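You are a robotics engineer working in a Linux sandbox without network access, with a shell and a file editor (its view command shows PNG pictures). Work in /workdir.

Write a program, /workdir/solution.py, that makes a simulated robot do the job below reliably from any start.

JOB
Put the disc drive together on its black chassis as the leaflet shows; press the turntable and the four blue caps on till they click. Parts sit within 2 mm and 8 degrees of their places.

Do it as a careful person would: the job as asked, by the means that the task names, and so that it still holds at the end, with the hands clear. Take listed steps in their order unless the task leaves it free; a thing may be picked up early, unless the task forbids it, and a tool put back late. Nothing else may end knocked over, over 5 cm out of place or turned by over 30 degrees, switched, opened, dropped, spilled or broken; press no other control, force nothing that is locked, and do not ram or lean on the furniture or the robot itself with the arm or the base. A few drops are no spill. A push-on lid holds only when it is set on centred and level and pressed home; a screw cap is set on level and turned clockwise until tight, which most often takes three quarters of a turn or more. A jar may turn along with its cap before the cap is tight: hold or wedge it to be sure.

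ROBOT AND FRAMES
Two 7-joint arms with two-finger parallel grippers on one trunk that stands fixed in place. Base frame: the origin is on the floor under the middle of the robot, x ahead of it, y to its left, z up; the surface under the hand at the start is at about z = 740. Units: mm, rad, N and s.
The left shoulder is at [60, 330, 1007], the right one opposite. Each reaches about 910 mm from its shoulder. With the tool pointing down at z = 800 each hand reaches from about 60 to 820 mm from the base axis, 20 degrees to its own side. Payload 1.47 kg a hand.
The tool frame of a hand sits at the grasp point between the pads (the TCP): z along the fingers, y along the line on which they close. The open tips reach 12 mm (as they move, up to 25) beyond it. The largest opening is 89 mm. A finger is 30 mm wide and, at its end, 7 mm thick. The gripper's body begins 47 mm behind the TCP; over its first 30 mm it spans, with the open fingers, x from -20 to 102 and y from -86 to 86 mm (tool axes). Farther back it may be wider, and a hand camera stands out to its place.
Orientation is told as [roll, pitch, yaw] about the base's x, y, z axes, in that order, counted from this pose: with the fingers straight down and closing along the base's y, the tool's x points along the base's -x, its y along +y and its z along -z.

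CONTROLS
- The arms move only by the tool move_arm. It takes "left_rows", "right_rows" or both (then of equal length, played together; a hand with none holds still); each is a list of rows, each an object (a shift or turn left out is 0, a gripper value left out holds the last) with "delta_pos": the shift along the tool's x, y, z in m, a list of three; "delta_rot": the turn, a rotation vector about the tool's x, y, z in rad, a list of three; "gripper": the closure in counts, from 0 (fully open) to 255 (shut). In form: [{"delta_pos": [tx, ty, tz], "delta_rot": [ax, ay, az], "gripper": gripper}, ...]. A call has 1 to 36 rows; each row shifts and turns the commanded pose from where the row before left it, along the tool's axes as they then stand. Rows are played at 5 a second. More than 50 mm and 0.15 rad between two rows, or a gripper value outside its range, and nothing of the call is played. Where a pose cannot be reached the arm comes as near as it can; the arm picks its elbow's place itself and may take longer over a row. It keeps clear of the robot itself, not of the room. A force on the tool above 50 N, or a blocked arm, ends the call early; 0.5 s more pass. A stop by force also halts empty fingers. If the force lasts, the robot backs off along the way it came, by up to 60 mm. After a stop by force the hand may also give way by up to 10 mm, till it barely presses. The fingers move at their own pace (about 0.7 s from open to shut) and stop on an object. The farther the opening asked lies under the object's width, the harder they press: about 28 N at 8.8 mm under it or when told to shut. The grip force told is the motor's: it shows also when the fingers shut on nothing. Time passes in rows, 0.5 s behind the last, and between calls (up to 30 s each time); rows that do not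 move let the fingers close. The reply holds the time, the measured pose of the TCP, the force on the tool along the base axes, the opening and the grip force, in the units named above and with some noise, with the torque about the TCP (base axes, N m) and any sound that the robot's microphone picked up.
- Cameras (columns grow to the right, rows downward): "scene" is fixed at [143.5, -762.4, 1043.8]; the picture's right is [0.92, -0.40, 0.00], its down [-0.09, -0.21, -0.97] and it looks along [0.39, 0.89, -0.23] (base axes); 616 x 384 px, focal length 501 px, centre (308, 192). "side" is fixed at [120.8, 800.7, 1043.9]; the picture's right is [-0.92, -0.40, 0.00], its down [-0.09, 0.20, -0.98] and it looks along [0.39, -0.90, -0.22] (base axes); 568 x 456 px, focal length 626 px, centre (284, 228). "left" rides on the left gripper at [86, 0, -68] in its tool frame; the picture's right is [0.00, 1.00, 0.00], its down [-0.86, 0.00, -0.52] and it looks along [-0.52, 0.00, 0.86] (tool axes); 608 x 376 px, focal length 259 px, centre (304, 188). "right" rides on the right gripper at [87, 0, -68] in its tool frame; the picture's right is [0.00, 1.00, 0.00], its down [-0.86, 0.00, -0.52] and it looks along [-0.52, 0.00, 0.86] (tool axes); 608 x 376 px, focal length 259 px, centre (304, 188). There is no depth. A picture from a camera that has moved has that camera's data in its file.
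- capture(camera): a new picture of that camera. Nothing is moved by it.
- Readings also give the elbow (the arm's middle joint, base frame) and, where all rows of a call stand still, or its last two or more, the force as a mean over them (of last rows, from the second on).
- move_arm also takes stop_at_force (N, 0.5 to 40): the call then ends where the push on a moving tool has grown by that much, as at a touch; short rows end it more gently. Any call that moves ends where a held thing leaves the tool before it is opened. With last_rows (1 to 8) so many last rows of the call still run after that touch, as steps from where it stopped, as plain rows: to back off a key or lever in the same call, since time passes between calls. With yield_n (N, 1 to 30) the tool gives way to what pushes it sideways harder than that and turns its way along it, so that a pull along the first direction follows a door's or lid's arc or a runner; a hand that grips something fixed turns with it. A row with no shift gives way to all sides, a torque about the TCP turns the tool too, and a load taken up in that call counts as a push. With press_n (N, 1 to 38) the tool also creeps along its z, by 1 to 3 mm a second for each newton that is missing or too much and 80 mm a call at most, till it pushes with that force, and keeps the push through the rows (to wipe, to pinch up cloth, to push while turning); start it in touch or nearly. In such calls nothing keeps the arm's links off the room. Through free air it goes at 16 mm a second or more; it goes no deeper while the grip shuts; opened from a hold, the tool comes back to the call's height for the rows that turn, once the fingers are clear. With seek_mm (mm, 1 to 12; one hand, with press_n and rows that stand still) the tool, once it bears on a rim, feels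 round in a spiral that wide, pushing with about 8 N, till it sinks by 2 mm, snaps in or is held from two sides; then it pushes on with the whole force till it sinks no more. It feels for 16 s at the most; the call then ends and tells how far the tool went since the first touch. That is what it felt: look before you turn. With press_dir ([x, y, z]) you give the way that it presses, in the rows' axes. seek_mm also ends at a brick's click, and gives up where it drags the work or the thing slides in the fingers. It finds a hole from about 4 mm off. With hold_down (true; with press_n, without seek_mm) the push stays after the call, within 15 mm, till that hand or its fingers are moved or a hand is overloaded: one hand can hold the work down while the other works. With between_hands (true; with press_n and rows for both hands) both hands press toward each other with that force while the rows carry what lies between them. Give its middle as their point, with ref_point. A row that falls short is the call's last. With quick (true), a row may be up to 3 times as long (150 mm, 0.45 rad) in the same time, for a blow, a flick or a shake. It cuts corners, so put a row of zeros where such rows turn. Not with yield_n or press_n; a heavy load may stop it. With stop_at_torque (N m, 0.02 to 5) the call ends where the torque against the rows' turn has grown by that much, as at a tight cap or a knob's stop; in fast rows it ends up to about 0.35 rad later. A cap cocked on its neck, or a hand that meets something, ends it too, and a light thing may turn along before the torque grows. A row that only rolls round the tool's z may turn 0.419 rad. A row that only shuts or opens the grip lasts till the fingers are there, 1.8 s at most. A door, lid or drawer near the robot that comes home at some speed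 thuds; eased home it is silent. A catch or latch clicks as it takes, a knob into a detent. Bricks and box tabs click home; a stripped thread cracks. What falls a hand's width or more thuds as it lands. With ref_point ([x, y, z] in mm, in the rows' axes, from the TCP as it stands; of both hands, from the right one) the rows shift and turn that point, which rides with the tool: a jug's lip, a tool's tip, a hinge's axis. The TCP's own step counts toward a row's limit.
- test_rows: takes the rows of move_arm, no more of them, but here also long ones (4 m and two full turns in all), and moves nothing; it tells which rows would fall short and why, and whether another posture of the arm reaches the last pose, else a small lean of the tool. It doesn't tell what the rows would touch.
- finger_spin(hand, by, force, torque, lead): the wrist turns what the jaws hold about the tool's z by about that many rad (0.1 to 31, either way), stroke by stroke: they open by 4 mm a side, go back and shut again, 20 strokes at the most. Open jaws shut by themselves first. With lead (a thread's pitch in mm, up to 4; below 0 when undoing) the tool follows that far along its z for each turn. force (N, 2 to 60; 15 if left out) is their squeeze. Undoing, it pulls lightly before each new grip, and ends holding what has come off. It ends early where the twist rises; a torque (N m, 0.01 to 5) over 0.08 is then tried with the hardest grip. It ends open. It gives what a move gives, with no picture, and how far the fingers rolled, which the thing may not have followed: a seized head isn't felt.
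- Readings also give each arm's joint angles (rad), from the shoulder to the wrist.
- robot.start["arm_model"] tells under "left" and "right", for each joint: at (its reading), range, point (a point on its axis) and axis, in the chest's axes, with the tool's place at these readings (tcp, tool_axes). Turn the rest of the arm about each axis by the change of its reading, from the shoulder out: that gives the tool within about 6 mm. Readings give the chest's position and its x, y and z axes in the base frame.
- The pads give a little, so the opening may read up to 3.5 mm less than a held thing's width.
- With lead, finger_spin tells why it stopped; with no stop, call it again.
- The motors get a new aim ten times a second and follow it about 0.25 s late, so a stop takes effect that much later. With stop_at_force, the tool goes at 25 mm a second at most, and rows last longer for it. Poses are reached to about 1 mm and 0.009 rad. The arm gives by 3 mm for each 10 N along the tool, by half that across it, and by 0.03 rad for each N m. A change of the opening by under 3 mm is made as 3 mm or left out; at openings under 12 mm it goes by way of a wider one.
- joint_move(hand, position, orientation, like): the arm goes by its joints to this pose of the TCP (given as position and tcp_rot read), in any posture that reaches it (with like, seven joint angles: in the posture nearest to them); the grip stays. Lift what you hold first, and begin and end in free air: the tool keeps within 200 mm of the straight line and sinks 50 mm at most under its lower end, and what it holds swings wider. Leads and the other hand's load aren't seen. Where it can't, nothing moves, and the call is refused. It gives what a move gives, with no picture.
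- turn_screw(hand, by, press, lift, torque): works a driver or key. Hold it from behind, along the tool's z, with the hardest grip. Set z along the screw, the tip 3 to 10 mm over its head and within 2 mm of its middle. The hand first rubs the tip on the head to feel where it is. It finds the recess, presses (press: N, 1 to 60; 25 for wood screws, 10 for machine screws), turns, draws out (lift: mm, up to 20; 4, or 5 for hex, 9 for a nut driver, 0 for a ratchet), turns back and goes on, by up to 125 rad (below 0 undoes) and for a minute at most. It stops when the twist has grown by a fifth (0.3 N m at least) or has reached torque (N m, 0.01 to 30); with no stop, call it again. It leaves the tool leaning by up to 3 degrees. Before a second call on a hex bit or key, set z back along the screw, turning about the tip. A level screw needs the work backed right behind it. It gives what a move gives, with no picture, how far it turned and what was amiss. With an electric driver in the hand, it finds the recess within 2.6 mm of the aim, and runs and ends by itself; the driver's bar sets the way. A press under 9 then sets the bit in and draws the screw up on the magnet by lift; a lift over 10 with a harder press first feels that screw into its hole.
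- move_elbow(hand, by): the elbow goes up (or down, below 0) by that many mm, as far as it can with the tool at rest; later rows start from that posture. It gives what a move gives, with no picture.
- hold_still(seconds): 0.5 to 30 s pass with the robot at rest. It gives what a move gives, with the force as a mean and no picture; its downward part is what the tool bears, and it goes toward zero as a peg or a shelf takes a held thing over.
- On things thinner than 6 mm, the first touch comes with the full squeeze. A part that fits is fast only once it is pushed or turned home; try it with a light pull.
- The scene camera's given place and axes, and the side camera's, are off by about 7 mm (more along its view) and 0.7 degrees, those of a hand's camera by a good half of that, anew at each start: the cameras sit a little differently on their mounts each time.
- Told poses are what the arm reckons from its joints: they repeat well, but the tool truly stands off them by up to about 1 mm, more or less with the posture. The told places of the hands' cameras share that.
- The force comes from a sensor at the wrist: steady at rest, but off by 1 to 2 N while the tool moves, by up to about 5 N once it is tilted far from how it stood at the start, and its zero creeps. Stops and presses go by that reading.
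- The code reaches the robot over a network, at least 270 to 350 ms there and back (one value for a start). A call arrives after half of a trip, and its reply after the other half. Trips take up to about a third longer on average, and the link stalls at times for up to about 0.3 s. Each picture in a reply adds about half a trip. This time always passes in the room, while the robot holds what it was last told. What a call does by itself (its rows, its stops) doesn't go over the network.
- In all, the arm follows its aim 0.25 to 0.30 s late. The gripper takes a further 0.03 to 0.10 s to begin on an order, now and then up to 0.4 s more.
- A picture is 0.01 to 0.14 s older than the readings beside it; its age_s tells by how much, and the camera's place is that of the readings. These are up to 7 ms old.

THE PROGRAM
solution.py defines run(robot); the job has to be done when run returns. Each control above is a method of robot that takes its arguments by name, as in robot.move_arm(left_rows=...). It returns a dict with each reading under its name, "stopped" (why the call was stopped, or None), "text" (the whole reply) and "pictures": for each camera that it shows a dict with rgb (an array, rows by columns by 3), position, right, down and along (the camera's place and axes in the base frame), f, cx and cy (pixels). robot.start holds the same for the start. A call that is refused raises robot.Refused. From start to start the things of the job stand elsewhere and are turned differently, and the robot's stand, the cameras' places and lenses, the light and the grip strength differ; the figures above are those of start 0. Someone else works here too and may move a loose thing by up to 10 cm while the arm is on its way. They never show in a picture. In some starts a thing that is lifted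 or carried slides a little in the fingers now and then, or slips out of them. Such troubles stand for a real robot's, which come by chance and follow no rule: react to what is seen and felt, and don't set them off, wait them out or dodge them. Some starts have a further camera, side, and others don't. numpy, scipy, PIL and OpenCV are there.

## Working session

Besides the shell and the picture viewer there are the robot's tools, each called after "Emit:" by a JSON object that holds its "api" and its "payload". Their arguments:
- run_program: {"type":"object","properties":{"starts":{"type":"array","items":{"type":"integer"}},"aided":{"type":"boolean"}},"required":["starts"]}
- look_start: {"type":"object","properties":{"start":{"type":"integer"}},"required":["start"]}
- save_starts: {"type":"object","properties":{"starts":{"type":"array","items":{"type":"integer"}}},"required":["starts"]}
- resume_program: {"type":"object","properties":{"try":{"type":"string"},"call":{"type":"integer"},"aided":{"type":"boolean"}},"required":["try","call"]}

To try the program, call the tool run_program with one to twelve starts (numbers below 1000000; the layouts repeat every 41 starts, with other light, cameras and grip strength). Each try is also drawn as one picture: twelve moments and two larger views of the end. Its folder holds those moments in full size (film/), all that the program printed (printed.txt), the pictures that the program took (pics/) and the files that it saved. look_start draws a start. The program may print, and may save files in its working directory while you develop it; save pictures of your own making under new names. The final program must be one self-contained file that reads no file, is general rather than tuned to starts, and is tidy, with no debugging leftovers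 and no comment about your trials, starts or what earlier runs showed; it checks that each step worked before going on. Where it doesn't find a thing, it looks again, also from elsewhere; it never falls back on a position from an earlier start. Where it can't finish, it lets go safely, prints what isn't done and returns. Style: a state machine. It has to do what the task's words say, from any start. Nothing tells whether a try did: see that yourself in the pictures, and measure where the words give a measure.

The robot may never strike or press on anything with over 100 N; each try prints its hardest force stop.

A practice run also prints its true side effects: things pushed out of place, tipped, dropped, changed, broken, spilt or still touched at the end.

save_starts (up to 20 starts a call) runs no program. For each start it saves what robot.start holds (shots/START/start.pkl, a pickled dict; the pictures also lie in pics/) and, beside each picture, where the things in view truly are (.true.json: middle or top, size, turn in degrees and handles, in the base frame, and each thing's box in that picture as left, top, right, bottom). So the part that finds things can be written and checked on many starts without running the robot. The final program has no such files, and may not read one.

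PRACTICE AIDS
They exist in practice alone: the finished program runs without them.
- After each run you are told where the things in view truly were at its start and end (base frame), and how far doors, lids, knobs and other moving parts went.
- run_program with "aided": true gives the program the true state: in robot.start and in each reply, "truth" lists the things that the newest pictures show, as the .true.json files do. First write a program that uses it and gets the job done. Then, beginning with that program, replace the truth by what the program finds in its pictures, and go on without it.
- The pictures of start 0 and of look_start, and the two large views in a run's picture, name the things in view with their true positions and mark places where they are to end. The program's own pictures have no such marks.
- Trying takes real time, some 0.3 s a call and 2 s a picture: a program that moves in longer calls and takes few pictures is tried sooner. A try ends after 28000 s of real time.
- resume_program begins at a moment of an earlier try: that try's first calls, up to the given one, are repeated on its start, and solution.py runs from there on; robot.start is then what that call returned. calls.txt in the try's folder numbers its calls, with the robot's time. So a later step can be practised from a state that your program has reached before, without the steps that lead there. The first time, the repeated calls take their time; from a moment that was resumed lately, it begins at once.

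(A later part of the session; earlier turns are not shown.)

```bash
cd /workdir; cat src/f_* src/g_*
```

```text
# ---------------------------------------------------------------- what is known of the bench

FOUND, LARGE_FOUND = 0.45, 0.33


@dataclass(eq=False)
class Thing:
    """A loose part: the kinds that it may be, the likeliest first, and its frame."""
    kinds: list
    frame: np.ndarray

    @property
    def shape(self):
        return self.kinds[0].shape

    @property
    def middle(self):
        return apply(self.frame, self.shape.middle)

    def overlaps(self, other):
        """Whether the two can only be one and the same."""
        return DECKS not in self.kinds + other.kinds and np.linalg.norm(self.middle - other.middle) < 11


def levelled(frame):
    """The frame as it would lie flat on the board."""
    return pose((*frame[:2, 3], TABLE + 8), turn(Z * bearing(frame[:3, 0])))


def footing(point, height):
    """A point at this height; one that is about as low as the board is put midway between board and table."""
    return np.r_[point[:2], height if height > TABLE + 11 else TABLE + 4]


def sits(seat, offset):
    """Whether a part at this offset from its seat is in it, or waits there to be pressed home."""
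    twist = wrap(bearing(offset[:3, 0]), 2 * np.pi / seat.kind.sides) if seat.kind.sides else 0
    return (np.linalg.norm(offset[:2, 3]) < 2 and -2.5 < offset[2, 3] < 2 + 3 * seat.clicks and abs(twist) < 0.11
            and tilt_of(offset) < (0.03 if seat.kind is DECKS else 0.11))


def seated(seat, target, views, blockers):
    """The frame of the part that the views show sitting level in the seat at the target, or None."""
    shape = seat.kind.shape
    frame = slide(shape, shifted(target, 2 * seat.clicks * Z), views, 1.5, blockers, depth=2.7)
    frame = refine(shape, frame, views, (1, 1, 1, 0.002, 0.002, 0.05), blockers, reaches=(2, 1.3, 1))
    return frame if sits(seat, inverse(target) @ frame) and fit_score(seat.kind, frame, views, blockers) > FOUND + 0.05 else None


class Bench:
    """The board, the drive as far as it is built (each seat's part in the chassis's frame) and the loose things."""

    def __init__(self, chart):
        found = chart.bench()
        require(found, "the board and the chassis are not in sight")
        self.board, self.chassis = found
        self.ground = chart.ground(self.board)
        self.built, self.things = {}, []

    def drive(self):
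        return [(CHASSIS, self.chassis), *[(seat.kind.shape, self.chassis @ offset) for seat, offset in self.built.items()]]

    def solids(self, without=None):
        return self.drive() + [(thing.shape, thing.frame) for thing in self.things if thing is not without]

    def relief(self, without=None):
        return Relief(self.ground.heights, self.solids(without))

    def frame_of(self, seat):
        return dict(self.drive())[seat.base] @ pose(seat.place)

    def unfastened(self):
        return [seat for seat in SEATS if seat in self.built and seat.kind in (FEED_MOTORS, SLEDS, SMALL_GEARS, LARGE_GEARS)]

    def on_drive(self, point):
        return (np.abs(apply(inverse(self.chassis), point)[:2]) < CHASSIS.high[:2]).all()

    def follow_drive(self, views, blockers=(), guesses=()):
        whole = Shape(*[Placed(shape, inverse(self.chassis) @ frame) for shape, frame in self.drive()])
        guesses = [spun(levelled(guess), yaw) for guess in (self.chassis, *guesses) for yaw in (-0.05, -0.025, 0, 0.025, 0.05)]
        score, chassis = fit_large(whole, guesses, views, blockers, 8, 0.002)
        require(score > LARGE_FOUND, "the chassis is not where it was")
        self.chassis = chassis

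    def locate(self, seat, views, blockers):
        """The seat's frame as these views show it: first the whole drive is fitted, then the part that bears the seat."""
        self.follow_drive(views, blockers)
        blockers = [*blockers, *[solid for solid in self.drive() if solid[0] is not seat.base]]
        return refine(seat.base, dict(self.drive())[seat.base], views, (1, 1, 0.3, 0.003, 0.003, 0.02), blockers,
                      reaches=(2, 1.3, 1)) @ pose(seat.place)

    def take_stock(self, views):
        """Finds the board, the drive and all loose things anew."""
        chart = Chart(views)
        found = chart.bench()
        require(found, "the board and the chassis are not in sight")
        self.board = levelled(fit_large(BOARD, found[:1], views, (), 6, 0.002)[1])
        self.ground, self.things = chart.ground(self.board), []
        self.follow_drive(showing(views, found[1][:3, 3] + 30 * Z), guesses=found[1:])
        free = chart.free_table(self.board)
        if not any(seat.kind is DECKS for seat in self.built):
            self.find_deck(chart, views, free)
        solids, heights = self.solids(), self.relief().heights
        chart = Chart(views, heights, solids)
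        raised = cv2.dilate(np.uint8(heights > TABLE + 9), disc(5))[::chart.CELL, ::chart.CELL]
        floors = cv2.erode(heights, disc(3))
        for point, tints in chart.blobs(free & (chart.coloured + chart.grey * (raised == 0) > 0.5)):
            kinds = [kind for kind in SMALL_KINDS if set(kind.tints) & set(tints)]
            if kinds and not any(seat.kind in kinds and np.linalg.norm((self.frame_of(seat)[:3, 3] - point)[:2]) < 12
                                 for seat in self.built):
                foot = footing(point, floors[Relief.cells(point)])
                fits = identify(kinds, foot, showing(views, foot + 10 * Z), solids, 6, content=0.6)
                thing = Thing([kind for _, kind, _ in fits], fits[0][2])
                if fits[0][0] > FOUND - 0.1 and not any(thing.overlaps(other) for other in self.things):
                    self.things.append(thing)

    def find_deck(self, chart, views, free):
        worth = np.where(chart.beyond(CHASSIS, self.chassis) > 3, chart.grey, chart.shares[LIGHT]) * free - chart.bare
        _, flat = chart.best_rectangle(worth, DECK.high[:2] * 2, np.radians(np.arange(0, 180, 4)))
        fits = []
        for height in (3, 11, 19, 27):
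            guesses = [shifted(spun(flat, spin), Z * height) for spin in (0, np.pi)]
            fits.append(fit_deck(guesses, showing(views, flat[:3, 3]), (), (0.1,) if height < 10 else (0.12, 0.26)))
            if fits[-1][0] > 0.52:
                break
        score, frame = max(fits, key=lambda fit: fit[0])
        if score > LARGE_FOUND:
            self.things.append(Thing([DECKS], frame))

    def recognise(self, thing, views):
        """Settles from close views what the thing is and how it lies. False if it is not there."""
        blockers = self.solids(thing)
        if thing.kinds == [DECKS]:
            score, thing.frame = fit_deck([thing.frame], views, blockers)
            return score > LARGE_FOUND
        fits, foot = [], footing(thing.middle, apply(thing.frame, thing.shape.hull)[:, 2].min())
        for height in (0, 9, 18, 27) if self.on_drive(foot) else (0,):
            fits += identify(thing.kinds, foot + Z * height, views, blockers, 6)
            score, kind, frame = max(fits, key=lambda fit: fit[0])
            if score > FOUND + 0.15:
                break
        if score > FOUND:
            floor = self.ground.heights[Relief.cells(frame[:3, 3])]
            if tilt_of(frame) < 0.01 and abs(frame[2, 3] - floor) < 2.5:
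                frame = refine(kind.shape, pose((*frame[:2, 3], floor), frame[:3, :3]), views,
                               (2, 2, 0.03, 0.002, 0.002, 0.05), blockers)
            thing.kinds, thing.frame = [kind], frame
        return score > FOUND

    def confirm(self, seat, thing, target, views):
        """Whether the views bear out that the thing, which is thought to be at the target, sits level in its seat."""
        if np.linalg.norm((thing.frame - target)[:3, 3]) > 6 or seat.kind is DECKS:
            return False
        frame = seated(seat, target, views, self.solids(thing))
        if frame is not None:
            thing.kinds, thing.frame = [seat.kind], frame
        return frame is not None

    def still_sits(self, seat, views):
        blockers = [solid for solid in self.solids() if solid[0] is not seat.kind.shape]
        return seated(seat, self.frame_of(seat), views, blockers) is not None

    def search_drive(self, kind, views, near):
        """Looks all over the drive, beginning near a point, for a part whose colour does not show it up there."""
        floors, fits = cv2.erode(self.relief().heights, disc(3)), []
        tiles = apply(self.chassis, lattice(np.arange(-66, 67, 22), np.arange(-50, 51, 20), [0]))
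        for tile in sorted(tiles, key=lambda tile: np.linalg.norm(tile - near)):
            fits += identify([kind], np.r_[tile[:2], floors[Relief.cells(tile)] + 3], views, self.solids(), 11, content=0.6)
            if fits[-1][0] > 0.6:
                break
        score, _, frame = max(fits, key=lambda fit: fit[0])
        require(score > FOUND, f"no {kind.name} is in sight")
        self.things.append(Thing([kind], frame))

    def clearings(self, thing):
        """Frames on the board, or for the deck also on the table, with free room around; the handiest first."""
        shape, large = thing.shape, thing.kinds == [DECKS]
        reach = shape.high + (10 if large else 26)
        footprint = lattice(*[np.linspace(-size, size, int(size / 3)) for size in reach[:2]], [0])
        handy = np.array([self.board[0, 3] - 100, 0.3 * thing.middle[1], 0])
        places = sorted(apply(self.board, lattice(np.arange(-300, 301, 20), np.arange(-240, 101, 20), [0])),
                        key=lambda place: np.linalg.norm((place - handy)[:2]))
        relief = self.relief(thing)
        for yaw in np.arange(4 if large else 2 if thing.kinds[0].sides else 1) * np.pi / 2:
            taken = []
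            for place in places:
                frame = spun(pose(place, self.board[:3, :3]), yaw)
                heights = relief.roomy[relief.cells(apply(frame, footprint))]
                if (np.ptp(heights) < 1.5 and heights.max() < TABLE + 10 and (heights.min() > TABLE + 6 or large and place[0] > 440)
                        and all(np.linalg.norm(place - other) > 70 for other in taken) and len(taken) < 4):
                    taken.append(place)
                    yield pose((*place[:2], np.median(heights)), frame[:3, :3]), 0.15 * len(taken)
# ---------------------------------------------------------------- the arms

WRIST_BACK, ARM_LENGTH = 247, 706
PLAIN_POSTURE = [0.2, -0.2, 0, 2.1, 0, 1.2, -1]
ROW_SHIFT, ROW_TURN, CALL_ROWS = 45, 0.14, 36


def swing_and_yaw(frame):
    swing = tipped_to(-frame[:3, 2])
    return turn_vector(swing), bearing(-swing.T @ frame[:3, 0])


class Arm:
    """One arm and its camera. It keeps track of the commanded pose, from which the rows are counted."""

    def __init__(self, robot, name):
        self.robot, self.name, self.side = robot, name, 1 if name == "left" else -1
        self.shoulder = np.add(robot.start["chest position"], (60, 330 * self.side, 0))
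        self.balance = board_colour(robot.start["pictures"][name])
        self.mount, self.calibrated = MOUNT, False
        self.shunned, self.emptied = [], False
        self.note(robot.start)
        self.aim = self.tool

    def note(self, reply):
        def reading(key):
            return np.array(reply[f"{self.name}_{key}"], float)
        self.tool = pose(reading("position"), Rotation.from_euler("xyz", reading("tcp_rot")).as_matrix() @ tool_axes(0))
        self.opening, self.force = float(reading("grip_width")), reading("wrist_force")
        self.joints, self.reply = reading("joint angles"), reply

    def view_of(self, picture):
        tool = pose(self.tool[:3, 3], camera_axes(picture) @ MOUNT[:3, :3].T)
        return View(picture, self.balance, tool, self.mount, self.opening)

    def look(self):
        view = self.view_of(self.robot.capture(camera=self.name)["pictures"][self.name])
        self.tool = view.tool
        return view

    def facing(self, frames):
        """The turn of the hand about its fingers: 0 with the camera turned away from the shoulder."""
        down, camera = frames[..., :3, 2], frames[..., :3, 0]
        level = camera - (down - Z) * camera[..., 2:] / np.minimum(down[..., 2:] - 1, -0.1)
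        return self.side * (bearing(level) - bearing(frames[..., :3, 3] - WRIST_BACK * down - self.shoulder))

    def roll_at(self, frames):
        """About where the last joint stands at these poses."""
        return wrap(self.joints[6] + self.facing(frames) - self.facing(self.tool))

    def reaches(self, frames, spare=0.0):
        outward = frames[..., :3, 3] - WRIST_BACK * frames[..., :3, 2] - self.shoulder
        span = np.linalg.norm(outward, axis=-1)
        backward = -(unit(outward) * frames[..., :3, 2]).sum(-1)
        return (span < ARM_LENGTH - spare) & (span > 200) & (backward < 0.35) & (np.abs(self.roll_at(frames)) < 2.7)

    def way(self, goals, row_shift=ROW_SHIFT):
        """Poses a row apart, from the commanded one through the goals; the wrist turns within its range."""
        frames = []
        for last, goal in zip([self.aim, *goals], goals):
            (swing, yaw), (new_swing, new_yaw) = swing_and_yaw(last), swing_and_yaw(goal)
            shift, spin = goal[:3, 3] - last[:3, 3], wrap(new_yaw - yaw)
            if abs(spin) > 0.2:
                roll = self.side * (self.roll_at(goal) - self.roll_at(last))
                spin = roll + wrap(spin - roll)
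            count = int(max(np.linalg.norm(shift) / row_shift,
                            (np.linalg.norm(new_swing - swing) + abs(spin)) / ROW_TURN)) + 1
            frames += [pose(last[:3, 3] + share * shift,
                            turn(swing + share * (new_swing - swing)) @ tool_axes(yaw + share * spin))
                       for share in np.arange(1, count + 1) / count]
        return frames

    def rows(self, frames, opening=None):
        grip = {} if opening is None else {"gripper": int(np.clip(round((WIDEST - opening) / 0.349), 0, 255))}
        steps = [inverse(before) @ after for before, after in zip([self.aim, *frames], frames)]
        return [{"delta_pos": (step[:3, 3] / 1000).tolist(), "delta_rot": turn_vector(step[:3, :3]).tolist(), **grip}
                for step in steps]

    def can_follow(self, goals):
        frames = self.way(goals)
        reply = self.robot.test_rows(**{f"{self.name}_rows": self.rows(frames[::-(len(frames) // CALL_ROWS + 1)][::-1])})
        return "every row is in reach" in reply

    def play(self, frames, opening=None, **options):
        """Plays one call's rows. False if it was stopped; the robot then counts on from where it stands."""
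        self.note(self.robot.move_arm(**{f"{self.name}_rows": self.rows(frames, opening)}, **options))
        self.aim = self.tool if self.reply["stopped"] else frames[-1]
        self.emptied |= "left the tool" in (self.reply["stopped"] or "")
        return not self.reply["stopped"]

    def move(self, *goals, opening=None, rest=2, row_shift=ROW_SHIFT, **options):
        """Goes through the goals and rests for some rows. False if the move was stopped or fell short."""
        frames = self.way(goals, row_shift)
        frames += [(frames or [self.aim])[-1]] * rest
        for first in range(0, len(frames), CALL_ROWS):
            if not self.play(frames[first:first + CALL_ROWS], opening, **options):
                return False
            miss = difference(self.tool, self.aim)
            if np.linalg.norm(miss[:3]) > 6 or np.linalg.norm(miss[3:]) > 0.05:
                self.aim = self.tool
                return False
        if goals and rest and not options:
            self.aim = nudged(self.aim, 0.45 * miss)
        return True

    def grip(self, opening):
        self.emptied = False
        return self.move(opening=opening, rest=4)

    def rise(self, height, **options):
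        return self.move(shifted(self.aim, Z * height), **options)

    def raise_elbow(self):
        self.note(self.robot.move_elbow(hand=self.name, by=300))
        self.aim = self.tool

    def untangle(self):
        """Goes up into free air, and from there by the joints to the arm's plain posture."""
        self.rise(max(970 - self.aim[2, 3], 0))
        require(self.tool[2, 3] > 880, f"the {self.name} arm can't get clear")
        self.note(self.robot.joint_move(hand=self.name, position=[420, 250 * self.side, 1020],
                                        orientation=[0, 0, 1.9 * self.side], like=PLAIN_POSTURE))
        self.aim = self.tool
        self.move()

    def press(self, limit=46):
        """Bears down step by step, correcting the soft arm's drift, till there is a click; then backs off."""
        hover, start, rest_force = self.aim, self.tool, self.force[2]
        for _ in range(16):
            load, drift = abs(self.force[2] - rest_force), (self.tool - start)[:3, 3] * (1, 1, 0)
            if load > limit - 1:
                break
            step = shifted(self.aim, -0.9 * drift - Z * np.clip(0.4 * (limit - load), 1, 3.5))
            if not self.play(self.way([step], 1.5) + [step]) or self.clicked():
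                break
        clicked = self.clicked()
        self.move(hover, row_shift=6)
        return clicked or self.clicked()

    def clicked(self):
        return any(sound in self.reply["text"].partition("heard")[2] for sound in ("snap", "click"))

    def calibrate(self, views, chassis):
        """Finds the camera's place on the tool from the open fingers and the chassis, and returns the chassis."""
        guess, finger_views = chassis, [view for view in views if view.opening > WIDEST - 1]
        shifts = lattice(*[np.arange(-12, 12.1, 1.0)] * 3)
        support = sum(Outline(view, OPEN_FINGERS, view.tool, own=True).support(-shifts @ view.tool[:3, :3].T)
                      for view in finger_views[:3])
        self.mount = shifted(self.mount, shifts[support.argmax()])
        for view in views:
            view.mount = self.mount
        chassis = max((slide(CHASSIS, nudged(guess, np.r_[0, 0, 0, 0, 0, yaw]), views, 21)
                       for yaw in np.radians(np.arange(-8, 9, 2))), key=lambda frame: edge_score(CHASSIS, frame, views))
        level = pose((*chassis[:2, 3], TABLE + 8), chassis[:3, :3])
        spread = np.array([5, 5, 4, 0.003, 0.003, 0.05, 5, 5, 6, 0.012, 0.012, 0.012])
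        for reach in (6, 4, 3, 2, 1.5, 1.2, 1, 1):
            outlines = [(Outline(view, CHASSIS, chassis), 1) for view in views]
            outlines += [(Outline(view, OPEN_FINGERS, view.tool, own=True), 0) for view in finger_views]
            slopes = np.vstack([np.c_[outline.slopes(chassis[:3, 3]) * in_room,
                                      -outline.slopes(outline.view.eye) @ np.kron(np.eye(2), outline.view.tool[:3, :3])]
                                for outline, in_room in outlines])
            gaps, weights = joined([outline.gaps(reach) for outline, _ in outlines])
            step = robust_step(slopes, gaps, weights, reach,
                               np.r_[difference(level, chassis), difference(MOUNT, self.mount)], spread)
            chassis, self.mount = nudged(chassis, step[:6]), nudged(self.mount, step[6:])
            for view in views:
                view.mount = self.mount
        self.calibrated = edge_score(CHASSIS, chassis, views) > LARGE_FOUND + 0.1
        require(self.calibrated, f"the {self.name} camera does not find the chassis")
        return chassis
```

```bash
cd /workdir; cat src/h_*; cat dev/hooks.py dev/lib.py dev/build.py
```

```text
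# ---------------------------------------------------------------- grasps and routes

LEANS = np.radians([0, 10, -10, 18, -20, 28, -30, 40, -40, -50, -62, -74, -82, -90, 90, 75,
                    -105, 110, 118, -120, 130, 140, -140, -152, 160, -162, 180])


@dataclass
class Grasp:
    """A way to hold a part: the tool's pose in the part's frame, which may be spun by any of spins."""
    cost: float
    width: float
    tool: np.ndarray
    spins: np.ndarray
    points: np.ndarray


@cache
def grasps_for(kind):
    """All holds that give the pads enough to grip and keep the gripper off the part, the best first."""
    count, found = kind.sides or 24, []
    spins = np.array([spun(np.eye(4), angle) for angle in np.arange(count) * 2 * np.pi / count])
    for rank, (yaw, width, low, high, length) in enumerate(kind.holds):
        tip, points = tip_reach(width), gripper_points(width)
        anchor = np.array([*kind.handle, (low + high) / 2])
        face = lattice(np.arange(-length / 2, length / 2 + 1, 2), [0], np.arange(low, high, 0.5) - anchor[2])
        for lean, offset, depth, flip in lattice(LEANS, (0, 4, -4, 7, -7, 10, -10, 12, -12), np.arange(-3, 13, 1.5),
                                                 (0, np.pi)[:1 + (kind.sides == 1)]):
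            pad = np.array([offset, 0, tip - depth])
            x, _, z = (face @ tool_axes(0, lean) + pad).T
            touched = (np.abs(x) < 14) & (z < tip - 1)
            axes = tool_axes(yaw + flip, lean)
            tool = pose(anchor - axes @ pad, axes)
            span = np.ptp(face[touched, 2]) if touched.any() else 0
            if span >= 3 and not kind.shape.hides(-1e5 * axes[:, 2], apply(tool, points) - Z).any():
                cost = (0.4 * rank + 2 * min(abs(lean), 1) + 0.04 * abs(offset) + 0.25 * max(0, 9 - span)
                        + 0.4 * max(0, 4.5 - tip + z[touched].min()) + 0.01 * abs(depth))
                found.append(Grasp(cost, width, tool, spins, points))
    return sorted(found, key=lambda grasp: grasp.cost)


def pose_costs(arm, tools, points, relief):
    """What speaks against standing at each of these tool poses; inf where the arm can't."""
    raised = tools.copy()
    raised[:, 2, 3] += 45
    costs = np.full(len(tools), np.inf)
    able = arm.reaches(tools, 4) & arm.reaches(raised, 2) & (tools[:, 2, 2] < -0.3) & (np.abs(tools[:, 2, 1]) < 0.5)
    if able.any():
        tools = tools[able]
        tight, snug, roomy = relief.headroom(tools, points)
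        costs[able] = (np.where(tight > 1.2, 0, np.inf) + 1.3 * (snug < 1.8) + 0.4 * (roomy < 2.4) + 4 * np.abs(tools[:, 2, 1])
                       + 1 + tools[:, 2, 2] + 0.3 * ~arm.reaches(tools, 25) + 0.4 * (np.abs(arm.roll_at(tools)) > 2.3)
                       + 0.02 * np.maximum(-arm.side * tools[:, 1, 3] - 200, 0))
        for shunned in arm.shunned:
            near = np.linalg.norm(tools[:, :3, 3] - shunned[:3, 3], axis=1) < 40
            costs[able] += 0.8 * near * ((tools[:, :3, :3] * shunned[:3, :3]).sum((1, 2)) > 2.75)
    return costs


def placings(arm, grasp, goals, relief):
    """The tool poses that hold the part at the goals, which are (frame, cost), in each of its spins; and their costs."""
    tools = np.concatenate([frame @ grasp.spins @ grasp.tool for frame, _ in goals])
    return tools, np.repeat([cost for _, cost in goals], len(grasp.spins)) + pose_costs(arm, tools, grasp.points, relief)


def best_placing(arm, grasp, goals, relief):
    """The handiest of these tool poses for the arm as it stands, or None."""
    tools, costs = placings(arm, grasp, goals, relief)
    costs += 0.06 * np.abs(arm.roll_at(tools) - arm.joints[6])
    return tools[costs.argmin()] if np.isfinite(costs.min()) else None


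@dataclass
class Plan:
    """With this arm, grasp the part, whose frame is taken to be start."""
    cost: float
    arm: Arm
    grasp: Grasp
    start: np.ndarray


def plan_transfer(arms, kind, start, goals, relief):
    """The cheapest plan to take the part from start to one of the goals, or None. The first arm is preferred."""
    best, limit, starts = None, np.inf, [start]
    if kind.reversible and tilt_of(start) > 1:
        starts.append(end_for_end(kind, start))
    for grasp, (rank, arm) in itertools.product(grasps_for(kind), enumerate(arms)):
        if grasp.cost >= limit or not goals:
            break
        picks, costs = placings(arm, grasp, [(frame, grasp.cost + 0.5 * rank) for frame in starts], relief)
        rolls = arm.roll_at(picks)
        costs += 0.04 * np.abs(rolls - arm.joints[6])
        if costs.min() < limit:
            tools, further = placings(arm, grasp, goals, relief)
            costs += (further + 0.06 * np.abs(rolls[:, None] - arm.roll_at(tools))).min(1)
            if costs.min() < limit:
                limit = costs.min()
                best = Plan(limit, arm, grasp, picks[costs.argmin()] @ inverse(grasp.tool))
    return best


def tipped_goals(kind, goals, degrees):
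    """The goals with the part tipped every way by these angles, and its lowest point at the goal's level."""
    return [(resting(kind.shape, frame[:3, 3], turn(Z * azimuth) @ turn(axis * angle)), cost + 2 * angle)
            for frame, cost in goals for angle in np.radians(degrees) for azimuth in np.arange(12) * np.pi / 6
            for axis in (Y, X)[:1 + bool(kind.sides)]]


def pressing_grasps(shape):
    """Ways to set the shut fingertips, flat or with one edge, on the middle of the part's top."""
    spins = grasps_for(CAPS)[0].spins
    for lean in np.radians([0, -8, -16, -24, -32, -40, 8]):
        axes, touch = tool_axes(0, lean), np.array([13 * np.sign(lean), 0, tip_reach(0)])
        yield Grasp(3 * abs(lean), 0, pose(Z * shape.high[2] - axes @ touch, axes), spins, gripper_points(0))


def viewpoints(arm, target, spots, distance, relief, wish=None):
    """Tool poses, all turned alike, that show the target at these spots (right, down) of the picture; or []."""
    roll, lean = wish or (arm.joints[6], 0.0)
    yaws, leans, distances = lattice(swing_and_yaw(arm.aim)[1] + np.arange(24) * np.pi / 12,
                                     (0, 0.3, -0.3, -0.6, -0.85), distance * np.array([1, 1.25, 1.55, 1.9])).T
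    axes = np.array([tool_axes(*angles) for angles in zip(yaws, leans)])
    sights = unit(np.c_[spots, np.ones(len(spots))]) @ arm.mount[:3, :3].T
    tools = np.tile(np.eye(4), (len(axes), len(spots), 1, 1))
    tools[..., :3, :3] = axes[:, None]
    tools[..., :3, 3] = target - (arm.mount[:3, 3] + distances[:, None, None] * sights) @ axes.swapaxes(1, 2)
    able = (arm.reaches(tools, 6) & (relief.headroom(tools, gripper_points(arm.opening))[2] > 14)).all(1)
    costs = 2 * np.abs(leans - lean) + 0.25 * np.abs(arm.roll_at(tools[:, 0]) - roll) + 3 * distances / distance
    return list(tools[np.where(able, costs, np.inf).argmin()]) if able.any() else []


def routes(arm, goal, points, relief, hub):
    """Ways to the goal on which these points of the tool stay clear: the lowest first, then round by the hub."""
    for detour in (False, True):
        for level in (0, *max(min(arm.aim[2, 3], goal[2, 3]), 760) + np.array([15, 30, 50, 80, 120])):
            up, over = (pose((*frame[:2, 3], max(frame[2, 3], level)), frame[:3, :3]) for frame in (arm.aim, goal))
            turning = [pose((*hub[:2], max(up[2, 3], over[2, 3])), frame[:3, :3]) for frame in (up, over)] * detour
            frames = np.array(arm.way([up, *turning, over], 8)[len(arm.way([up], 8)) - 1:])
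            if relief.headroom(frames, points)[2].min() > 5:
                yield [up, *turning, over, goal]


# ================= practice hooks
import pickle, time, traceback
np.set_printoptions(linewidth=200, suppress=True, precision=1)
LOG=[]; STATE={'name':'','last':None,'calls':0}; TR=open('trace.txt','w'); BAD=[]
def tr(*a): _print(*a,file=TR,flush=True)
from builtins import print as _print
def print(*a):
    import sys
    if sys.exc_info()[0] not in (None,Mishap): tr(traceback.format_exc()); BAD.append('EXC')
    tr('!!',*a); BAD.append('%d:%s'%(_clock(),' '.join(a).replace('Trying again: ','').replace('the ','')[:44]))
def _clock(): return max(a.reply['clock'] for a in STATE['job'].arms)
NAMES={'rubber damper':DAMPERS,'steel deck':DECKS,'spindle motor':SPINDLE_MOTORS,'feed motor':FEED_MOTORS,'laser sled':SLEDS,'small gear':SMALL_GEARS,'large gear':LARGE_GEARS,'turntable':TURNTABLES,'retaining cap':CAPS}
def _wrap(cls,name,f):
    old=getattr(cls,name); setattr(cls,name,lambda self,*a,**k:f(old,self,*a,**k))
def _true(m,views=None):
    T=[t for v in views for t in v.truth or []] if views else STATE['last'] or []
    T=[t for t in T if t['name'] in NAMES]
    if not T: return ''
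    t=min(T,key=lambda t:np.linalg.norm(t['centre']-m)); return 'TRUE %s d%s tilt %s'%(NAMES[t['name']].name,t['centre']-m,t.get('tilt'))
def _snap(job):
    b=job.bench
    if not b: return {}
    return dict(seat=SEATS.index(job.seat) if job.seat else None,held=job.held,thing=job.thing and ([k.name for k in job.thing.kinds],job.thing.frame),chassis=b.chassis,board=b.board,built={SEATS.index(s):f for s,f in b.built.items()},things=[([k.name for k in t.kinds],t.frame) for t in b.things])
def _look(old,arm):
    r=arm.robot.capture(camera=arm.name); p=r['pictures'][arm.name]; v=arm.view_of(p); arm.tool=v.tool
    v.truth=STATE['last']=r.get('truth')
    LOG.append(dict(state=STATE['name'],arm=arm.name,pic={**p,'rgb':cv2.imencode('.png',p['rgb'])[1]},tool=v.tool,aim=arm.aim,mount=arm.mount,balance=arm.balance,opening=arm.opening,truth=v.truth,clock=arm.reply['clock'],joints=arm.joints,**_snap(STATE['job'])))
    return v
_wrap(Arm,'look',_look)
def _play(old,arm,f,o=None,**k):
    ok=old(arm,f,o,**k); r=arm.reply; heard=r['text'].partition('heard')[2][:30].replace('\n',' '); miss=difference(arm.tool,f[-1])[:3]
    st=r['stopped'] or ''
    if heard or np.linalg.norm(miss)>4 and not(k and 'force on the tool changed' in st) or st and not k or np.abs(arm.force).max()>7:
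        tr('    mv',arm.name[0],'t%.0f'%r['clock'],k or '','at',arm.tool[:3,3],'miss',miss,'F',arm.force,'w',arm.opening,st[:80],heard)
    return ok
_wrap(Arm,'play',_play)
def _follow(old,arm,g):
    f=arm.way(g); r=arm.robot.test_rows(**{f"{arm.name}_rows": arm.rows(f[::-(len(f)//CALL_ROWS+1)][::-1])}); ok='every row is in reach' in r
    if not ok: tr('    cannot',arm.name[0],g[-1][:3,3],'q',arm.joints,r['text'].partition('short:')[2][:150].replace('\n',' '))
    return ok
_wrap(Arm,'can_follow',_follow)
def _elbow(old,arm):
    q,t=arm.joints,arm.tool; old(arm); tr('    elbow',arm.name[0],q,'->',arm.joints,'tool',(arm.tool-t)[:3,3])
_wrap(Arm,'raise_elbow',_elbow)
def _state(name):
    def f(old,job):
        STATE['name']=name; STATE['job']=job; s=job.seat; c=time.process_time()
        if name not in('choose','accept','decide'): tr('%s[%s]'%(name,s.kind.name if s else ''),'t%.0f'%_clock(),'#%d'%len(LOG))
        r=old(job)
        if name=='decide':
            p=job.plan; g=p.grasp.tool; tr('  plan',p.arm.name,'SEAT' if job.to_seat else 'RELAY','cost %.1f w%d lean %.0f'%(p.cost,p.grasp.width,np.degrees(np.arctan2(-g[2,0],-g[2,2]))),'world lean %.0f'%np.degrees(np.arcsin(-(p.start@g)[2,0])),'at',inverse(g)[:3,3])
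        if time.process_time()-c>12: tr('  cpu %.0f'%(time.process_time()-c))
        return r
    return f
for _n in 'set_up calibrate survey choose search examine decide pick insert set_down press accept inspect recover finish'.split(): _wrap(Job,_n,_state(_n))
def _recognise(old,b,thing,views):
    ok=old(b,thing,views); k=thing.kinds[0]; B=b.solids(thing)
    tr('  rec' if thing is STATE['job'].thing else '   nb',k.name,ok,thing.middle,'tilt %.0f'%np.degrees(tilt_of(thing.frame)),'e%.2f p%.2f'%(edge_score(k.shape,thing.frame,views,B),paint_score(k,thing.frame,views,B)),_true(thing.middle,views)); return ok
_wrap(Bench,'recognise',_recognise)
def _stock(old,b,views):
    old(b,views); T={(t['name'],tuple(t['centre'])):t for v in views for t in v.truth or [] if t['name'] in NAMES}.values()
    tr('  stock',len(b.things),'+',len(b.built),'chassis',b.chassis[:3,3])
    for th in b.things:
        t=min(T,key=lambda t:np.linalg.norm(t['centre']-th.middle),default=None)
        if t and (NAMES[t['name']] is not th.kinds[0] or np.linalg.norm(t['centre']-th.middle)>7): tr('    odd',[k.name for k in th.kinds],th.middle,_true(th.middle,views))
    for t in T:
        if all(np.linalg.norm(t['centre']-apply(f,s.middle))>12 for s,f in b.solids()): tr('    missed',t['name'],t['centre'],t.get('tilt'))
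_wrap(Bench,'take_stock',_stock)
def _like(old,o,v):
    x=old(o,v); tr('    like %.2f'%x); return x
_wrap(Outline,'likeness',_like)
_fs=fit_score
def fit_score(k,f,v,b):
    x=_fs(k,f,v,b)
    if STATE['name']=='pick': tr('    pre %.2f'%x,(f-STATE['job'].plan.start)[:3,3])
    return x
_fl=fit_large
def fit_large(shape,g,*a):
    s,f=_fl(shape,g,*a)
    if shape is not DECK and (s<.45 or np.linalg.norm((f-g[0])[:2,3])>2.5): tr('    large %.2f'%s,'board' if shape is BOARD else '',(f-g[0])[:3,3])
    return s,f
def _confirm(old,b,seat,thing,target,views):
    ok=old(b,seat,thing,target,views); STATE['quiet']=ok
    if ok: k=seat.kind; B=b.solids(thing); o=inverse(target)@thing.frame; tr('  confirmed',k.name,o[:3,3],'e%.2f p%.2f'%(edge_score(k.shape,thing.frame,views,B),paint_score(k,thing.frame,views,B)),_true(thing.middle,views))
    return ok
_wrap(Bench,'confirm',_confirm)
def _still(old,b,seat,views):
    ok=old(b,seat,views)
    if not ok: tr('    doubt',seat.kind.name)
    return ok
_wrap(Bench,'still_sits',_still)
def _unt(old,arm):
    q=arm.joints; old(arm); tr('    untangle',arm.name[0],q,'->',arm.joints,arm.tool[:3,3]); BAD.append('untangled')
_wrap(Arm,'untangle',_unt)
_sits=sits
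def sits(seat,o):
    x=_sits(seat,o)
    if np.linalg.norm(o[:2,3])<15 and (not x or seat.kind is DECKS): tr('  sits',x,o[:3,3],'tilt %.1f'%np.degrees(tilt_of(o)),'yaw %.1f'%np.degrees(bearing(o[:3,0])) if seat.kind.sides else '')
    return x
def _move(old,arm,*g,**k):
    ok=old(arm,*g,**k)
    if k.get('stop_at_force') and STATE['name']!='pick' or STATE['name']=='pick' and k.get('stop_at_force') and not ok: tr('    down left',(arm.tool-g[-1])[:3,3],'stop' if not ok else '')
    return ok
_wrap(Arm,'move',_move)
#EXTRA
_run=run
def run(robot):
    t=time.time()
    try: _run(robot)
    except Exception: tr(traceback.format_exc()); _print(traceback.format_exc()[-400:])
    finally: pickle.dump(LOG,open('log.pkl','wb')); _print('|'.join(BAD[:8]+['..']*(len(BAD)>9)+BAD[8:][-1:]),'real',round(time.time()-t),'cpu',round(time.process_time()))
import glob,pickle,sys
for _f in sorted(glob.glob('/workdir/src/*.py')): exec(compile(open(_f).read(),_f,'exec'))
np.set_printoptions(linewidth=200,suppress=True,precision=2)
def draw(view,items,scale=3,box=None):
    im=cv2.resize(view.rgb.clip(0,255).astype('u1'),None,fx=scale,fy=scale,interpolation=cv2.INTER_CUBIC); pts=[]
    for it in items:
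        o=Outline(view,*it); pts.append(o.pixels)
        for u in (o.pixels+.5)*scale: cv2.circle(im,tuple(np.int32(u)),1 if scale>3 else 0,(255,0,255),-1)
    if box:
        p=np.vstack(pts); c=(p.min(0)+p.max(0))/2*scale if len(p) else np.array([304,188])*scale; w,h=box
        im=cv2.copyMakeBorder(im,h,h,w,w,0); x,y=np.int32(c)+[w//2,h//2]; im=im[y:y+h,x:x+w]
    return im
def sheet(ims,cols,out='/tmp/a.png'):
    ims=list(ims)
    while len(ims)%cols: ims.append(ims[0]*0)
    cv2.imwrite(out,np.vstack([np.hstack(ims[i:i+cols]) for i in range(0,len(ims),cols)])[...,::-1])
import json
def truth_of(s):
    seen={}
    for f in glob.glob(f'/workdir/shots/{s}/pics/*.true.json'):
        for t in json.load(open(f))['things']: seen[t['name'],tuple(t['centre'])]=t
    return list(seen.values())
def board_of(s):
    for t in truth_of(s):
        if 'board' in t['name']: return np.array(t['centre'][:2])
    for t in truth_of(s):
        if 'chassis' in t['name']: return np.array(t['centre'][:2])-[40,0]
def raw_proj(p,P):
    q=(np.asarray(P,float)-p['position'])@np.array([p['right'],p['down'],p['along']]).T
    return (q[...,:2]/np.maximum(q[...,2:],1)*p['f']+[p['cx']-.5,p['cy']-.5]).astype('f4')
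NAMES={'rubber damper':DAMPERS,'steel deck':DECKS,'spindle motor':SPINDLE_MOTORS,'feed motor':FEED_MOTORS,'laser sled':SLEDS,'small gear':SMALL_GEARS,'large gear':LARGE_GEARS,'turntable':TURNTABLES,'retaining cap':CAPS}
BOARDS=pickle.load(open('/workdir/dev/boards.pkl','rb'))
def true_frame(t,b):
    k=NAMES[t['name']]; c=np.array(t['centre'],float); d=c[:2]-b; o=np.abs(d)-[155,350]
    out=np.r_[np.sign(d)*(np.arange(2)==o.argmax()),0]
    if k is DECKS and o.max()<0: out=unit(np.r_[d-[50,200],0])
    R=turn(np.cross(Z,out)*np.radians(t.get('tilt',0)))@turn(Z*(np.radians(t['yaw']) if k.sides else 0))
    return pose(c-R@[0,0,t['size'][2]/2],R)
def log_of(run): return pickle.load(open(f'/workdir/runs/{run}/log.pkl','rb'))
def pic_of(e): return {**e['pic'],'rgb':cv2.imdecode(e['pic']['rgb'],1)}
def view_of(e): return View(pic_of(e),e['balance'],e['tool'],e['mount'],e['opening'])
KN={k.name:k for k in NAMES.values()}
def bench_of(e,chart=None):
    B=Bench.__new__(Bench); B.board,B.chassis=e['board'],e['chassis']; B.built={SEATS[s]:f for s,f in e['built'].items()}
    B.things=[Thing([KN[k] for k in K],f) for K,f in e['things']]; B.ground=Relief(np.full(MAP_SIZE,740.),[(BOARD,levelled(B.board))]); return B
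def groups(L,state):
    out=[]
    for i,e in enumerate(L):
        if e['state']==state:
            if out and out[-1][-1]==i-1 and (state=='survey' and len(out[-1])<12 or state!='survey' and len(out[-1])<3): out[-1].append(i)
            else: out.append([i])
    return out
def truths(E): return [t for t in {(t['name'],tuple(t['centre'])):t for e in E for t in e['truth'] or []}.values() if t['name'] in NAMES]
import glob,sys
s='\n'.join(open(f).read().rstrip('\n')+'\n\n' for f in sorted(glob.glob('/workdir/src/*.py'))).rstrip('\n')+'\n'
if sys.argv[1:]!=['final']:
    s='import os; os.environ["OMP_NUM_THREADS"]=os.environ["OPENBLAS_NUM_THREADS"]="1"; import cv2; cv2.setNumThreads(1)\n'+s
    s+=open('/workdir/dev/hooks.py').read().replace('#EXTRA','\n'.join(open('/workdir/dev/'+f).read() for f in sys.argv[1:]))
open('/workdir/solution.py','w').write(s); exec(compile(s,'s','exec'),{'__name__':'__main__'}); print(s.count('\n'),'lines')
```

```bash
cd /workdir; cat src/i_*
```

```text
# ---------------------------------------------------------------- the job

AROUND = ((-0.55, -0.1), (0, -0.5), (0.55, -0.1))
SURVEY = ((0, 85), (160, 85), (320, 85), (320, -85), (160, -85), (0, -85))
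OFFSETS = ((0, 0), (-1.1, 0), (1.1, 0), (0, 1.1), (0, -1.1), (-2.2, 0), (2.2, 0))
MOST_MISHAPS, MOST_TRIES = 40, 14


class Job:
    """The state machine. Each state returns the next one; one that fails leads to recover."""

    def __init__(self, robot):
        self.robot, self.arms = robot, [Arm(robot, "left"), Arm(robot, "right")]
        self.arm = self.bench = self.seat = self.thing = self.plan = self.held = self.grip_edges = None
        self.goals, self.to_seat, self.vacant = [], False, []
        self.mishaps = self.surveys = self.tries = self.slides = 0
        self.to_fill, self.to_inspect = list(SEATS), []

    def run(self):
        state = self.set_up
        while state and self.mishaps < MOST_MISHAPS and self.tries <= MOST_TRIES:
            try:
                state = state()
            except (Mishap, self.robot.Refused, ValueError, LookupError) as mishap:
                print(f"Trying again: {mishap}.")
                self.mishaps += 1
                state = self.recover
        self.finish()

    # ------------------------------------------------------------ getting about

    def load(self):
        """Points on the held part, lowered by as much as it may slide in the fingers."""
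        if self.held is None:
            return np.zeros((0, 3))
        points = apply(self.held, self.thing.shape.hull)
        return points + np.outer(0.22 * np.abs(points[:, 0]), Z)

    def travel(self, goal, opening=None):
        arm, relief = self.arm, self.bench.relief(None if self.held is None else self.thing)
        points = np.vstack([gripper_points(arm.opening), gripper_points(arm.opening if opening is None else opening), self.load()])
        for remedy in (None, arm.raise_elbow, arm.untangle)[np.digitize(abs(arm.joints[2]), (0.6, 1.7)):]:
            if remedy:
                remedy()
            for way in itertools.islice(routes(arm, goal, points, relief, self.bench.board[:3, 3] - 110 * X), 4):
                if arm.can_follow(way):
                    require(arm.move(*way, opening=opening), arm.reply["stopped"] or "the arm fell short")
                    return
        arm.shunned.append(goal)
        raise Mishap("the arm has no free way")

    def park(self):
        self.travel(pose((400, 470 * self.arm.side, 1010), tool_axes(self.arm.side * 1.9)))

    def use(self, arm):
        """Makes this the working arm, once the other one is out of its way."""
        if arm is not self.arm:
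            self.arm = self.arms[arm is self.arms[0]]
            self.park()
            self.arm = arm

    def look_at(self, target, spots, distance, wish=None):
        tools = viewpoints(self.arm, target, spots, distance, self.bench.relief(), wish)
        if tools and np.linalg.norm((tools[-1] - self.arm.aim)[:3, 3]) < np.linalg.norm((tools[0] - self.arm.aim)[:3, 3]):
            tools.reverse()
        views = []
        for tool in tools:
            self.travel(tool, max(self.arm.opening, 60))
            views.append(self.arm.look())
        return views

    def look_around(self, target, distance):
        for arm in sorted(self.arms, key=lambda arm: np.linalg.norm(target - arm.shoulder) - 130 * (arm is self.arm)):
            self.use(arm)
            if views := self.look_at(target, AROUND, distance):
                return views
        raise Mishap("no camera can get a close look")

    # ------------------------------------------------------------ holding

    def holding(self):
        return self.held is not None and not self.arm.emptied and self.arm.opening > max(self.plan.grasp.width - 5, 1.5)

    def in_hand(self, view):
        """The held part's frame in the tool's; the pads leave it little play but along and about their faces."""
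        held, across = self.held.copy(), view.tool[:3, 1]
        held[1, 3] -= apply(held, (*self.thing.kinds[0].handle, 6))[1]
        along = unit(np.cross(across, Z))
        found = refine(self.thing.shape, view.tool @ held, [view], (1, 0.1, 0.2, 0.005, 0.02, 0.01),
                       axes=np.array([along, across, np.cross(along, across)]).T)
        return inverse(view.tool) @ found

    def carry(self, frame, height):
        """Brings the held part over this frame, higher by as much as it may slide."""
        clear = height + 7 + 0.22 * np.abs(self.load()[:, 0]).max()
        self.travel(shifted(frame, Z * clear) @ inverse(self.held))
        require(self.holding(), "the part slipped out")

    def let_go(self, frame=None):
        self.thing.frame = self.arm.tool @ self.held if frame is None else frame
        self.held = None
        self.arm.grip(self.plan.grasp.width + RELEASE)
        self.arm.rise(30, row_shift=10)

    def put_down_here(self):
        self.arm.rise(TABLE - self.arm.tool[2, 3], row_shift=4, stop_at_force=5)
        self.let_go()

    # ------------------------------------------------------------ states: finding

    def set_up(self):
        """Finds the board and the chassis roughly. A second look is taken with the hands turned."""
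        for arm in self.arms * bool(self.mishaps):
            arm.move(spun(arm.aim, 0.6 * arm.side * (-1) ** (self.mishaps // 3)), opening=WIDEST)
        scene = self.robot.capture(camera="scene")["pictures"]["scene"]
        views = [View(scene, board_colour(scene), pose(scene["position"], camera_axes(scene)))]
        self.bench = Bench(Chart(views + [arm.look() for arm in self.arms]))
        return self.calibrate

    def calibrate(self):
        for arm in [arm for arm in self.arms if not arm.calibrated]:
            self.use(arm)
            middle = self.bench.chassis[:3, 3] + 10 * Z
            views = self.look_at(middle, ((-0.3, -0.1), (0.3, -0.25)), 200, (-1.9, 0))
            views += self.look_at(middle, ((0, -0.1),), 200, (-0.6, -0.3))
            require(len(views) > 1, "the chassis is out of reach")
            self.bench.chassis = arm.calibrate(views, self.bench.chassis)
        return self.survey

    def survey(self):
        """Looks over the whole board, from other viewpoints each time."""
        views, variant = [], self.surveys % 3
        self.surveys += 1
        for arm in sorted(self.arms, key=lambda arm: arm is not self.arm):
            self.use(arm)
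            for x, y in SURVEY[::-arm.side]:
                target = apply(self.bench.board, np.array([-x * arm.side, y, 0]) * (1, 1.12, 0.9)[variant])
                views += self.look_at(target, ((0, -0.2),), (240, 255, 225)[variant], (-1.9 + 0.4 * variant, -0.3))
        self.bench.take_stock(views)
        return self.choose

    def choose(self):
        if self.to_inspect:
            return self.inspect
        self.seat = next((seat for seat in SEATS if seat not in self.bench.built), None)
        if self.seat is None:
            return None
        found = [thing for thing in self.bench.things if self.seat.kind in thing.kinds
                 and all(np.linalg.norm(thing.middle - place) > 12 for place in self.vacant)]
        if not found:
            return self.search
        found.sort(key=lambda thing: np.linalg.norm(thing.middle - self.arm.shoulder) + 1000 * (thing.kinds[0] is not self.seat.kind)
                   - 1000 * self.bench.on_drive(thing.middle))
        self.thing = found[self.tries // 5 % len(found)]
        return self.examine

    def search(self):
        """Looks for a part that has fallen on the drive."""
        self.vacant.clear()
        require(self.seat.kind is not DECKS and self.thing, f"no {self.seat.kind.name} is in sight")
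        views = self.look_around(self.bench.chassis[:3, 3] + 20 * Z, 190)
        self.bench.follow_drive(views)
        self.bench.search_drive(self.seat.kind, views, self.thing.middle)
        return self.choose

    def examine(self):
        """Takes a close look at the thing: is it the right part, how does it lie, and does it sit in its seat?"""
        bench, seat, thing = self.bench, self.seat, self.thing
        place = thing.middle
        views = self.look_around(place, (200 if seat.kind is DECKS else 145) + 12 * (self.mishaps % 3))
        target = bench.frame_of(seat)
        if bench.on_drive(place):
            target = bench.locate(seat, views, [(thing.shape, thing.frame)])
        if not (bench.confirm(seat, thing, target, views) or bench.recognise(thing, views)):
            self.vacant.append(place)
            raise Mishap(f"the {seat.kind.name} is not where it was")
        if thing.kinds != [seat.kind]:
            return self.choose
        if sits(seat, inverse(target) @ thing.frame):
            if seat in self.to_fill:
                self.to_inspect = [other for other in bench.unfastened() if not bench.still_sits(other, views)]
            return self.press if seat.clicks else self.accept
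        for other in bench.things:
            if other is not thing and np.linalg.norm(other.middle - thing.middle) < 65:
                bench.recognise(other, views)
        bench.things = [other for other in bench.things if other is thing or not other.overlaps(thing)]
        return self.decide

    # ------------------------------------------------------------ states: building

    def seat_goals(self):
        """The part in its seat or, where the fingers have no room for that, well inside the seat's mouth."""
        return [(shifted(self.bench.frame_of(self.seat), Z * height), 0.15 * height)
                for height in (0, 3, 6) if height == 0 or height <= self.seat.mouth - 4]

    def resting_goals(self):
        """Lists of places to set the part down, the best first: upright, tipped so that it rocks upright, lying."""
        clearings = list(self.bench.clearings(self.thing))
        if self.seat.kind is DECKS:
            return [clearings]
        return [clearings, *[tipped_goals(self.seat.kind, clearings, degrees) for degrees in ((12, 20, 28), (90,), (102, 114))]]

    def decide(self):
        """Plans to take the part straight to its seat or else, to right it or change hands, to a free place."""
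        kind, start, relief = self.seat.kind, self.thing.frame, self.bench.relief(self.thing)
        arms = sorted(self.arms, key=lambda arm: arm is not self.arm)
        self.tries += 1
        self.goals, self.to_seat = self.seat_goals(), True
        if (kind is DECKS or tilt_of(start) < 0.06) and (plan := plan_transfer(arms, kind, start, self.goals, relief)):
            self.plan = plan
            return self.pick
        for goals in self.resting_goals():
            if kind.sides:
                goals = [goal for goal in goals
                         if tilt_of(goal[0]) > 0.1 or plan_transfer(arms, kind, goal[0], self.seat_goals(), relief)]
            if plan := plan_transfer(arms, kind, start, goals, relief):
                self.plan, self.goals, self.to_seat = plan, goals, False
                return self.pick
        raise Mishap(f"the {kind.name} can't be gripped as it lies")

    def pick(self):
        arm, grasp, thing, kind = self.plan.arm, self.plan.grasp, self.thing, self.seat.kind
        self.use(arm)
        self.travel(shifted(self.plan.start @ grasp.tool, 26 * Z), grasp.width + 8)
        view, blockers = arm.look(), self.bench.solids(thing)
        frame = refine(kind.shape, slide(kind.shape, self.plan.start, [view], 3, blockers), [view],
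                       (2, 2, 0.3, 0.01, 0.01, 0.02), blockers)
        require(fit_score(kind, frame, [view], blockers) > 0.3, f"the {kind.name} is not where it was")
        thing.frame, tool = frame, frame @ grasp.tool
        arm.move(shifted(tool, 16 * Z), rest=0)
        arm.move(tool, stop_at_force=6)
        if np.linalg.norm((arm.tool - tool)[:3, 3]) < 3.2:
            arm.grip(grasp.width - 9)
            self.held = inverse(arm.tool) @ frame
        if not self.holding() or arm.opening > grasp.width + 3:
            self.held = None
            arm.shunned.append(tool)
            raise Mishap(f"the fingers missed the {kind.name}")
        view = arm.look()
        self.held = self.in_hand(view)
        self.grip_edges = Outline(view, kind.shape, view.tool @ self.held)
        require(arm.rise(30, row_shift=6, rest=0) and self.holding(), f"the {kind.name} did not come up")
        return self.insert if self.to_seat else self.set_down

    def insert(self):
        """Lowers the part into its seat by touch; where it meets the rim it is tried again a little to the side."""
        arm, bench, seat, shape = self.arm, self.bench, self.seat, self.thing.shape
        tool = best_placing(arm, self.plan.grasp, self.goals, bench.relief(self.thing))
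        require(tool is not None, "the seat is out of reach")
        spin = inverse(bench.frame_of(seat)) @ tool @ inverse(self.plan.grasp.tool)
        lift, spin[:3, 3] = spin[2, 3], 0
        self.carry(bench.frame_of(seat) @ spin, seat.mouth)
        for along, across in OFFSETS:
            view = arm.look()
            if self.grip_edges.likeness(view) < 0.55 and self.slides < 3:
                self.slides += 1
                raise Mishap(f"the {seat.kind.name} slid in the fingers")
            self.held = self.in_hand(view)
            frame = bench.locate(seat, [view], [(shape, view.tool @ self.held)]) @ spin
            goal = shifted(frame @ inverse(self.held), along * np.cross(Z, view.tool[:3, 1]) + across * view.tool[:3, 1])
            for height in (5, 2):
                require(arm.move(shifted(goal, Z * (seat.mouth + height))), "the part met something over its seat")
            arm.move(shifted(goal, Z * (lift if lift > 1 else -3)), row_shift=1.5, stop_at_force=5)
            require(self.holding(), "the part slipped out")
            if (arm.tool - goal)[2, 3] < max(seat.mouth - 3, lift + 1):
                self.let_go(frame)
                return self.examine
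            arm.move(shifted(goal, Z * (seat.mouth + 8)))
        arm.shunned.append(tool)
        self.to_inspect = bench.unfastened()
        raise Mishap(f"the {seat.kind.name} does not go in")

    def set_down(self):
        arm = self.arm
        tool = best_placing(arm, self.plan.grasp, self.goals, self.bench.relief(self.thing))
        require(tool is not None, "the free place is out of reach")
        frame = tool @ inverse(self.plan.grasp.tool)
        self.carry(frame, 5)
        arm.move(shifted(frame, -3 * Z) @ inverse(self.held), row_shift=1.5, stop_at_force=4)
        self.let_go(pose(frame[:3, 3], tipped_to(frame[:3, 2]).T @ frame[:3, :3]) if tilt_of(frame) < 0.6 else frame)
        return self.choose if self.to_inspect else self.examine

    def press(self):
        """Presses the part home with the shut fingertips."""
        frame, relief = pose((*self.thing.frame[:2, 3], self.bench.frame_of(self.seat)[2, 3])), self.bench.relief(self.thing)
        self.tries += 2
        ways = []
        for arm, grasp in itertools.product(self.arms, pressing_grasps(self.thing.shape)):
            tools, costs = placings(arm, grasp, [(frame, grasp.cost + 0.5 * (arm is not self.arm))], relief)
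            costs += 0.06 * np.abs(arm.roll_at(tools) - arm.joints[6]) + 0.5 * ~arm.reaches(pose(-25 * Z) @ tools)
            ways.append((costs.min(), arm, tools[costs.argmin()]))
        cost, arm, tool = min(ways, key=lambda way: way[0])
        require(np.isfinite(cost), f"the {self.seat.kind.name} is out of reach")
        self.use(arm)
        self.travel(shifted(tool, 14 * Z), 0)
        arm.move(shifted(tool, 4 * Z))
        clicked = arm.press()
        arm.rise(20)
        if clicked:
            return self.accept
        arm.shunned.append(tool)
        return self.examine

    def accept(self):
        offset = inverse(self.bench.chassis) @ self.thing.frame
        nominal = inverse(self.bench.chassis) @ self.bench.frame_of(self.seat)
        self.bench.built[self.seat] = pose((*offset[:2, 3], nominal[2, 3]), turn(Z * bearing(offset[:3, 0])))
        self.bench.things.remove(self.thing)
        if self.seat in self.to_fill:
            self.to_fill.remove(self.seat)
            self.tries, self.slides, self.vacant = 0, 0, []
            for arm in self.arms:
                arm.shunned.clear()
            if not self.to_fill:
                self.to_inspect = self.bench.unfastened()
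        return self.choose

    def inspect(self):
        """Takes up again a part that only lies in its seat, since later steps may have shaken it."""
        self.seat = self.to_inspect.pop(0)
        self.thing = Thing([self.seat.kind], self.bench.chassis @ self.bench.built.pop(self.seat))
        self.bench.things.append(self.thing)
        return self.examine

    # ------------------------------------------------------------ states: when things go wrong, and the end

    def recover(self):
        """Sets down what is still held, to grip it anew; with an empty hand, gets clear and looks everything over."""
        if not all(arm.calibrated for arm in self.arms):
            return self.set_up
        arm = self.arm
        arm.move()
        if self.holding():
            arm.rise(15)
            relief, again = self.bench.relief(self.thing), self.goals is not None and not self.to_seat
            clearings, *others = self.resting_goals()
            for goals in [clearings + [(self.thing.frame, 1.0)], *others][again:]:
                if goals and best_placing(arm, self.plan.grasp, goals, relief) is not None:
                    self.goals, self.to_seat = goals, False
                    return self.set_down
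            self.put_down_here()
        elif self.held is not None:
            self.thing.frame = arm.tool @ self.held
            self.held = None
        arm.grip(arm.opening + 12)
        arm.rise(40, row_shift=15)
        return self.survey

    def finish(self):
        with suppress(Mishap, self.robot.Refused):
            if self.holding():
                self.put_down_here()
            if self.arm:
                self.park()
        missing = [seat.kind.name for seat in SEATS if not self.bench or seat not in self.bench.built]
        print(f"Not done: {', '.join(missing)}." if missing else "The drive is assembled.")


def run(robot):
    Job(robot).run()
```

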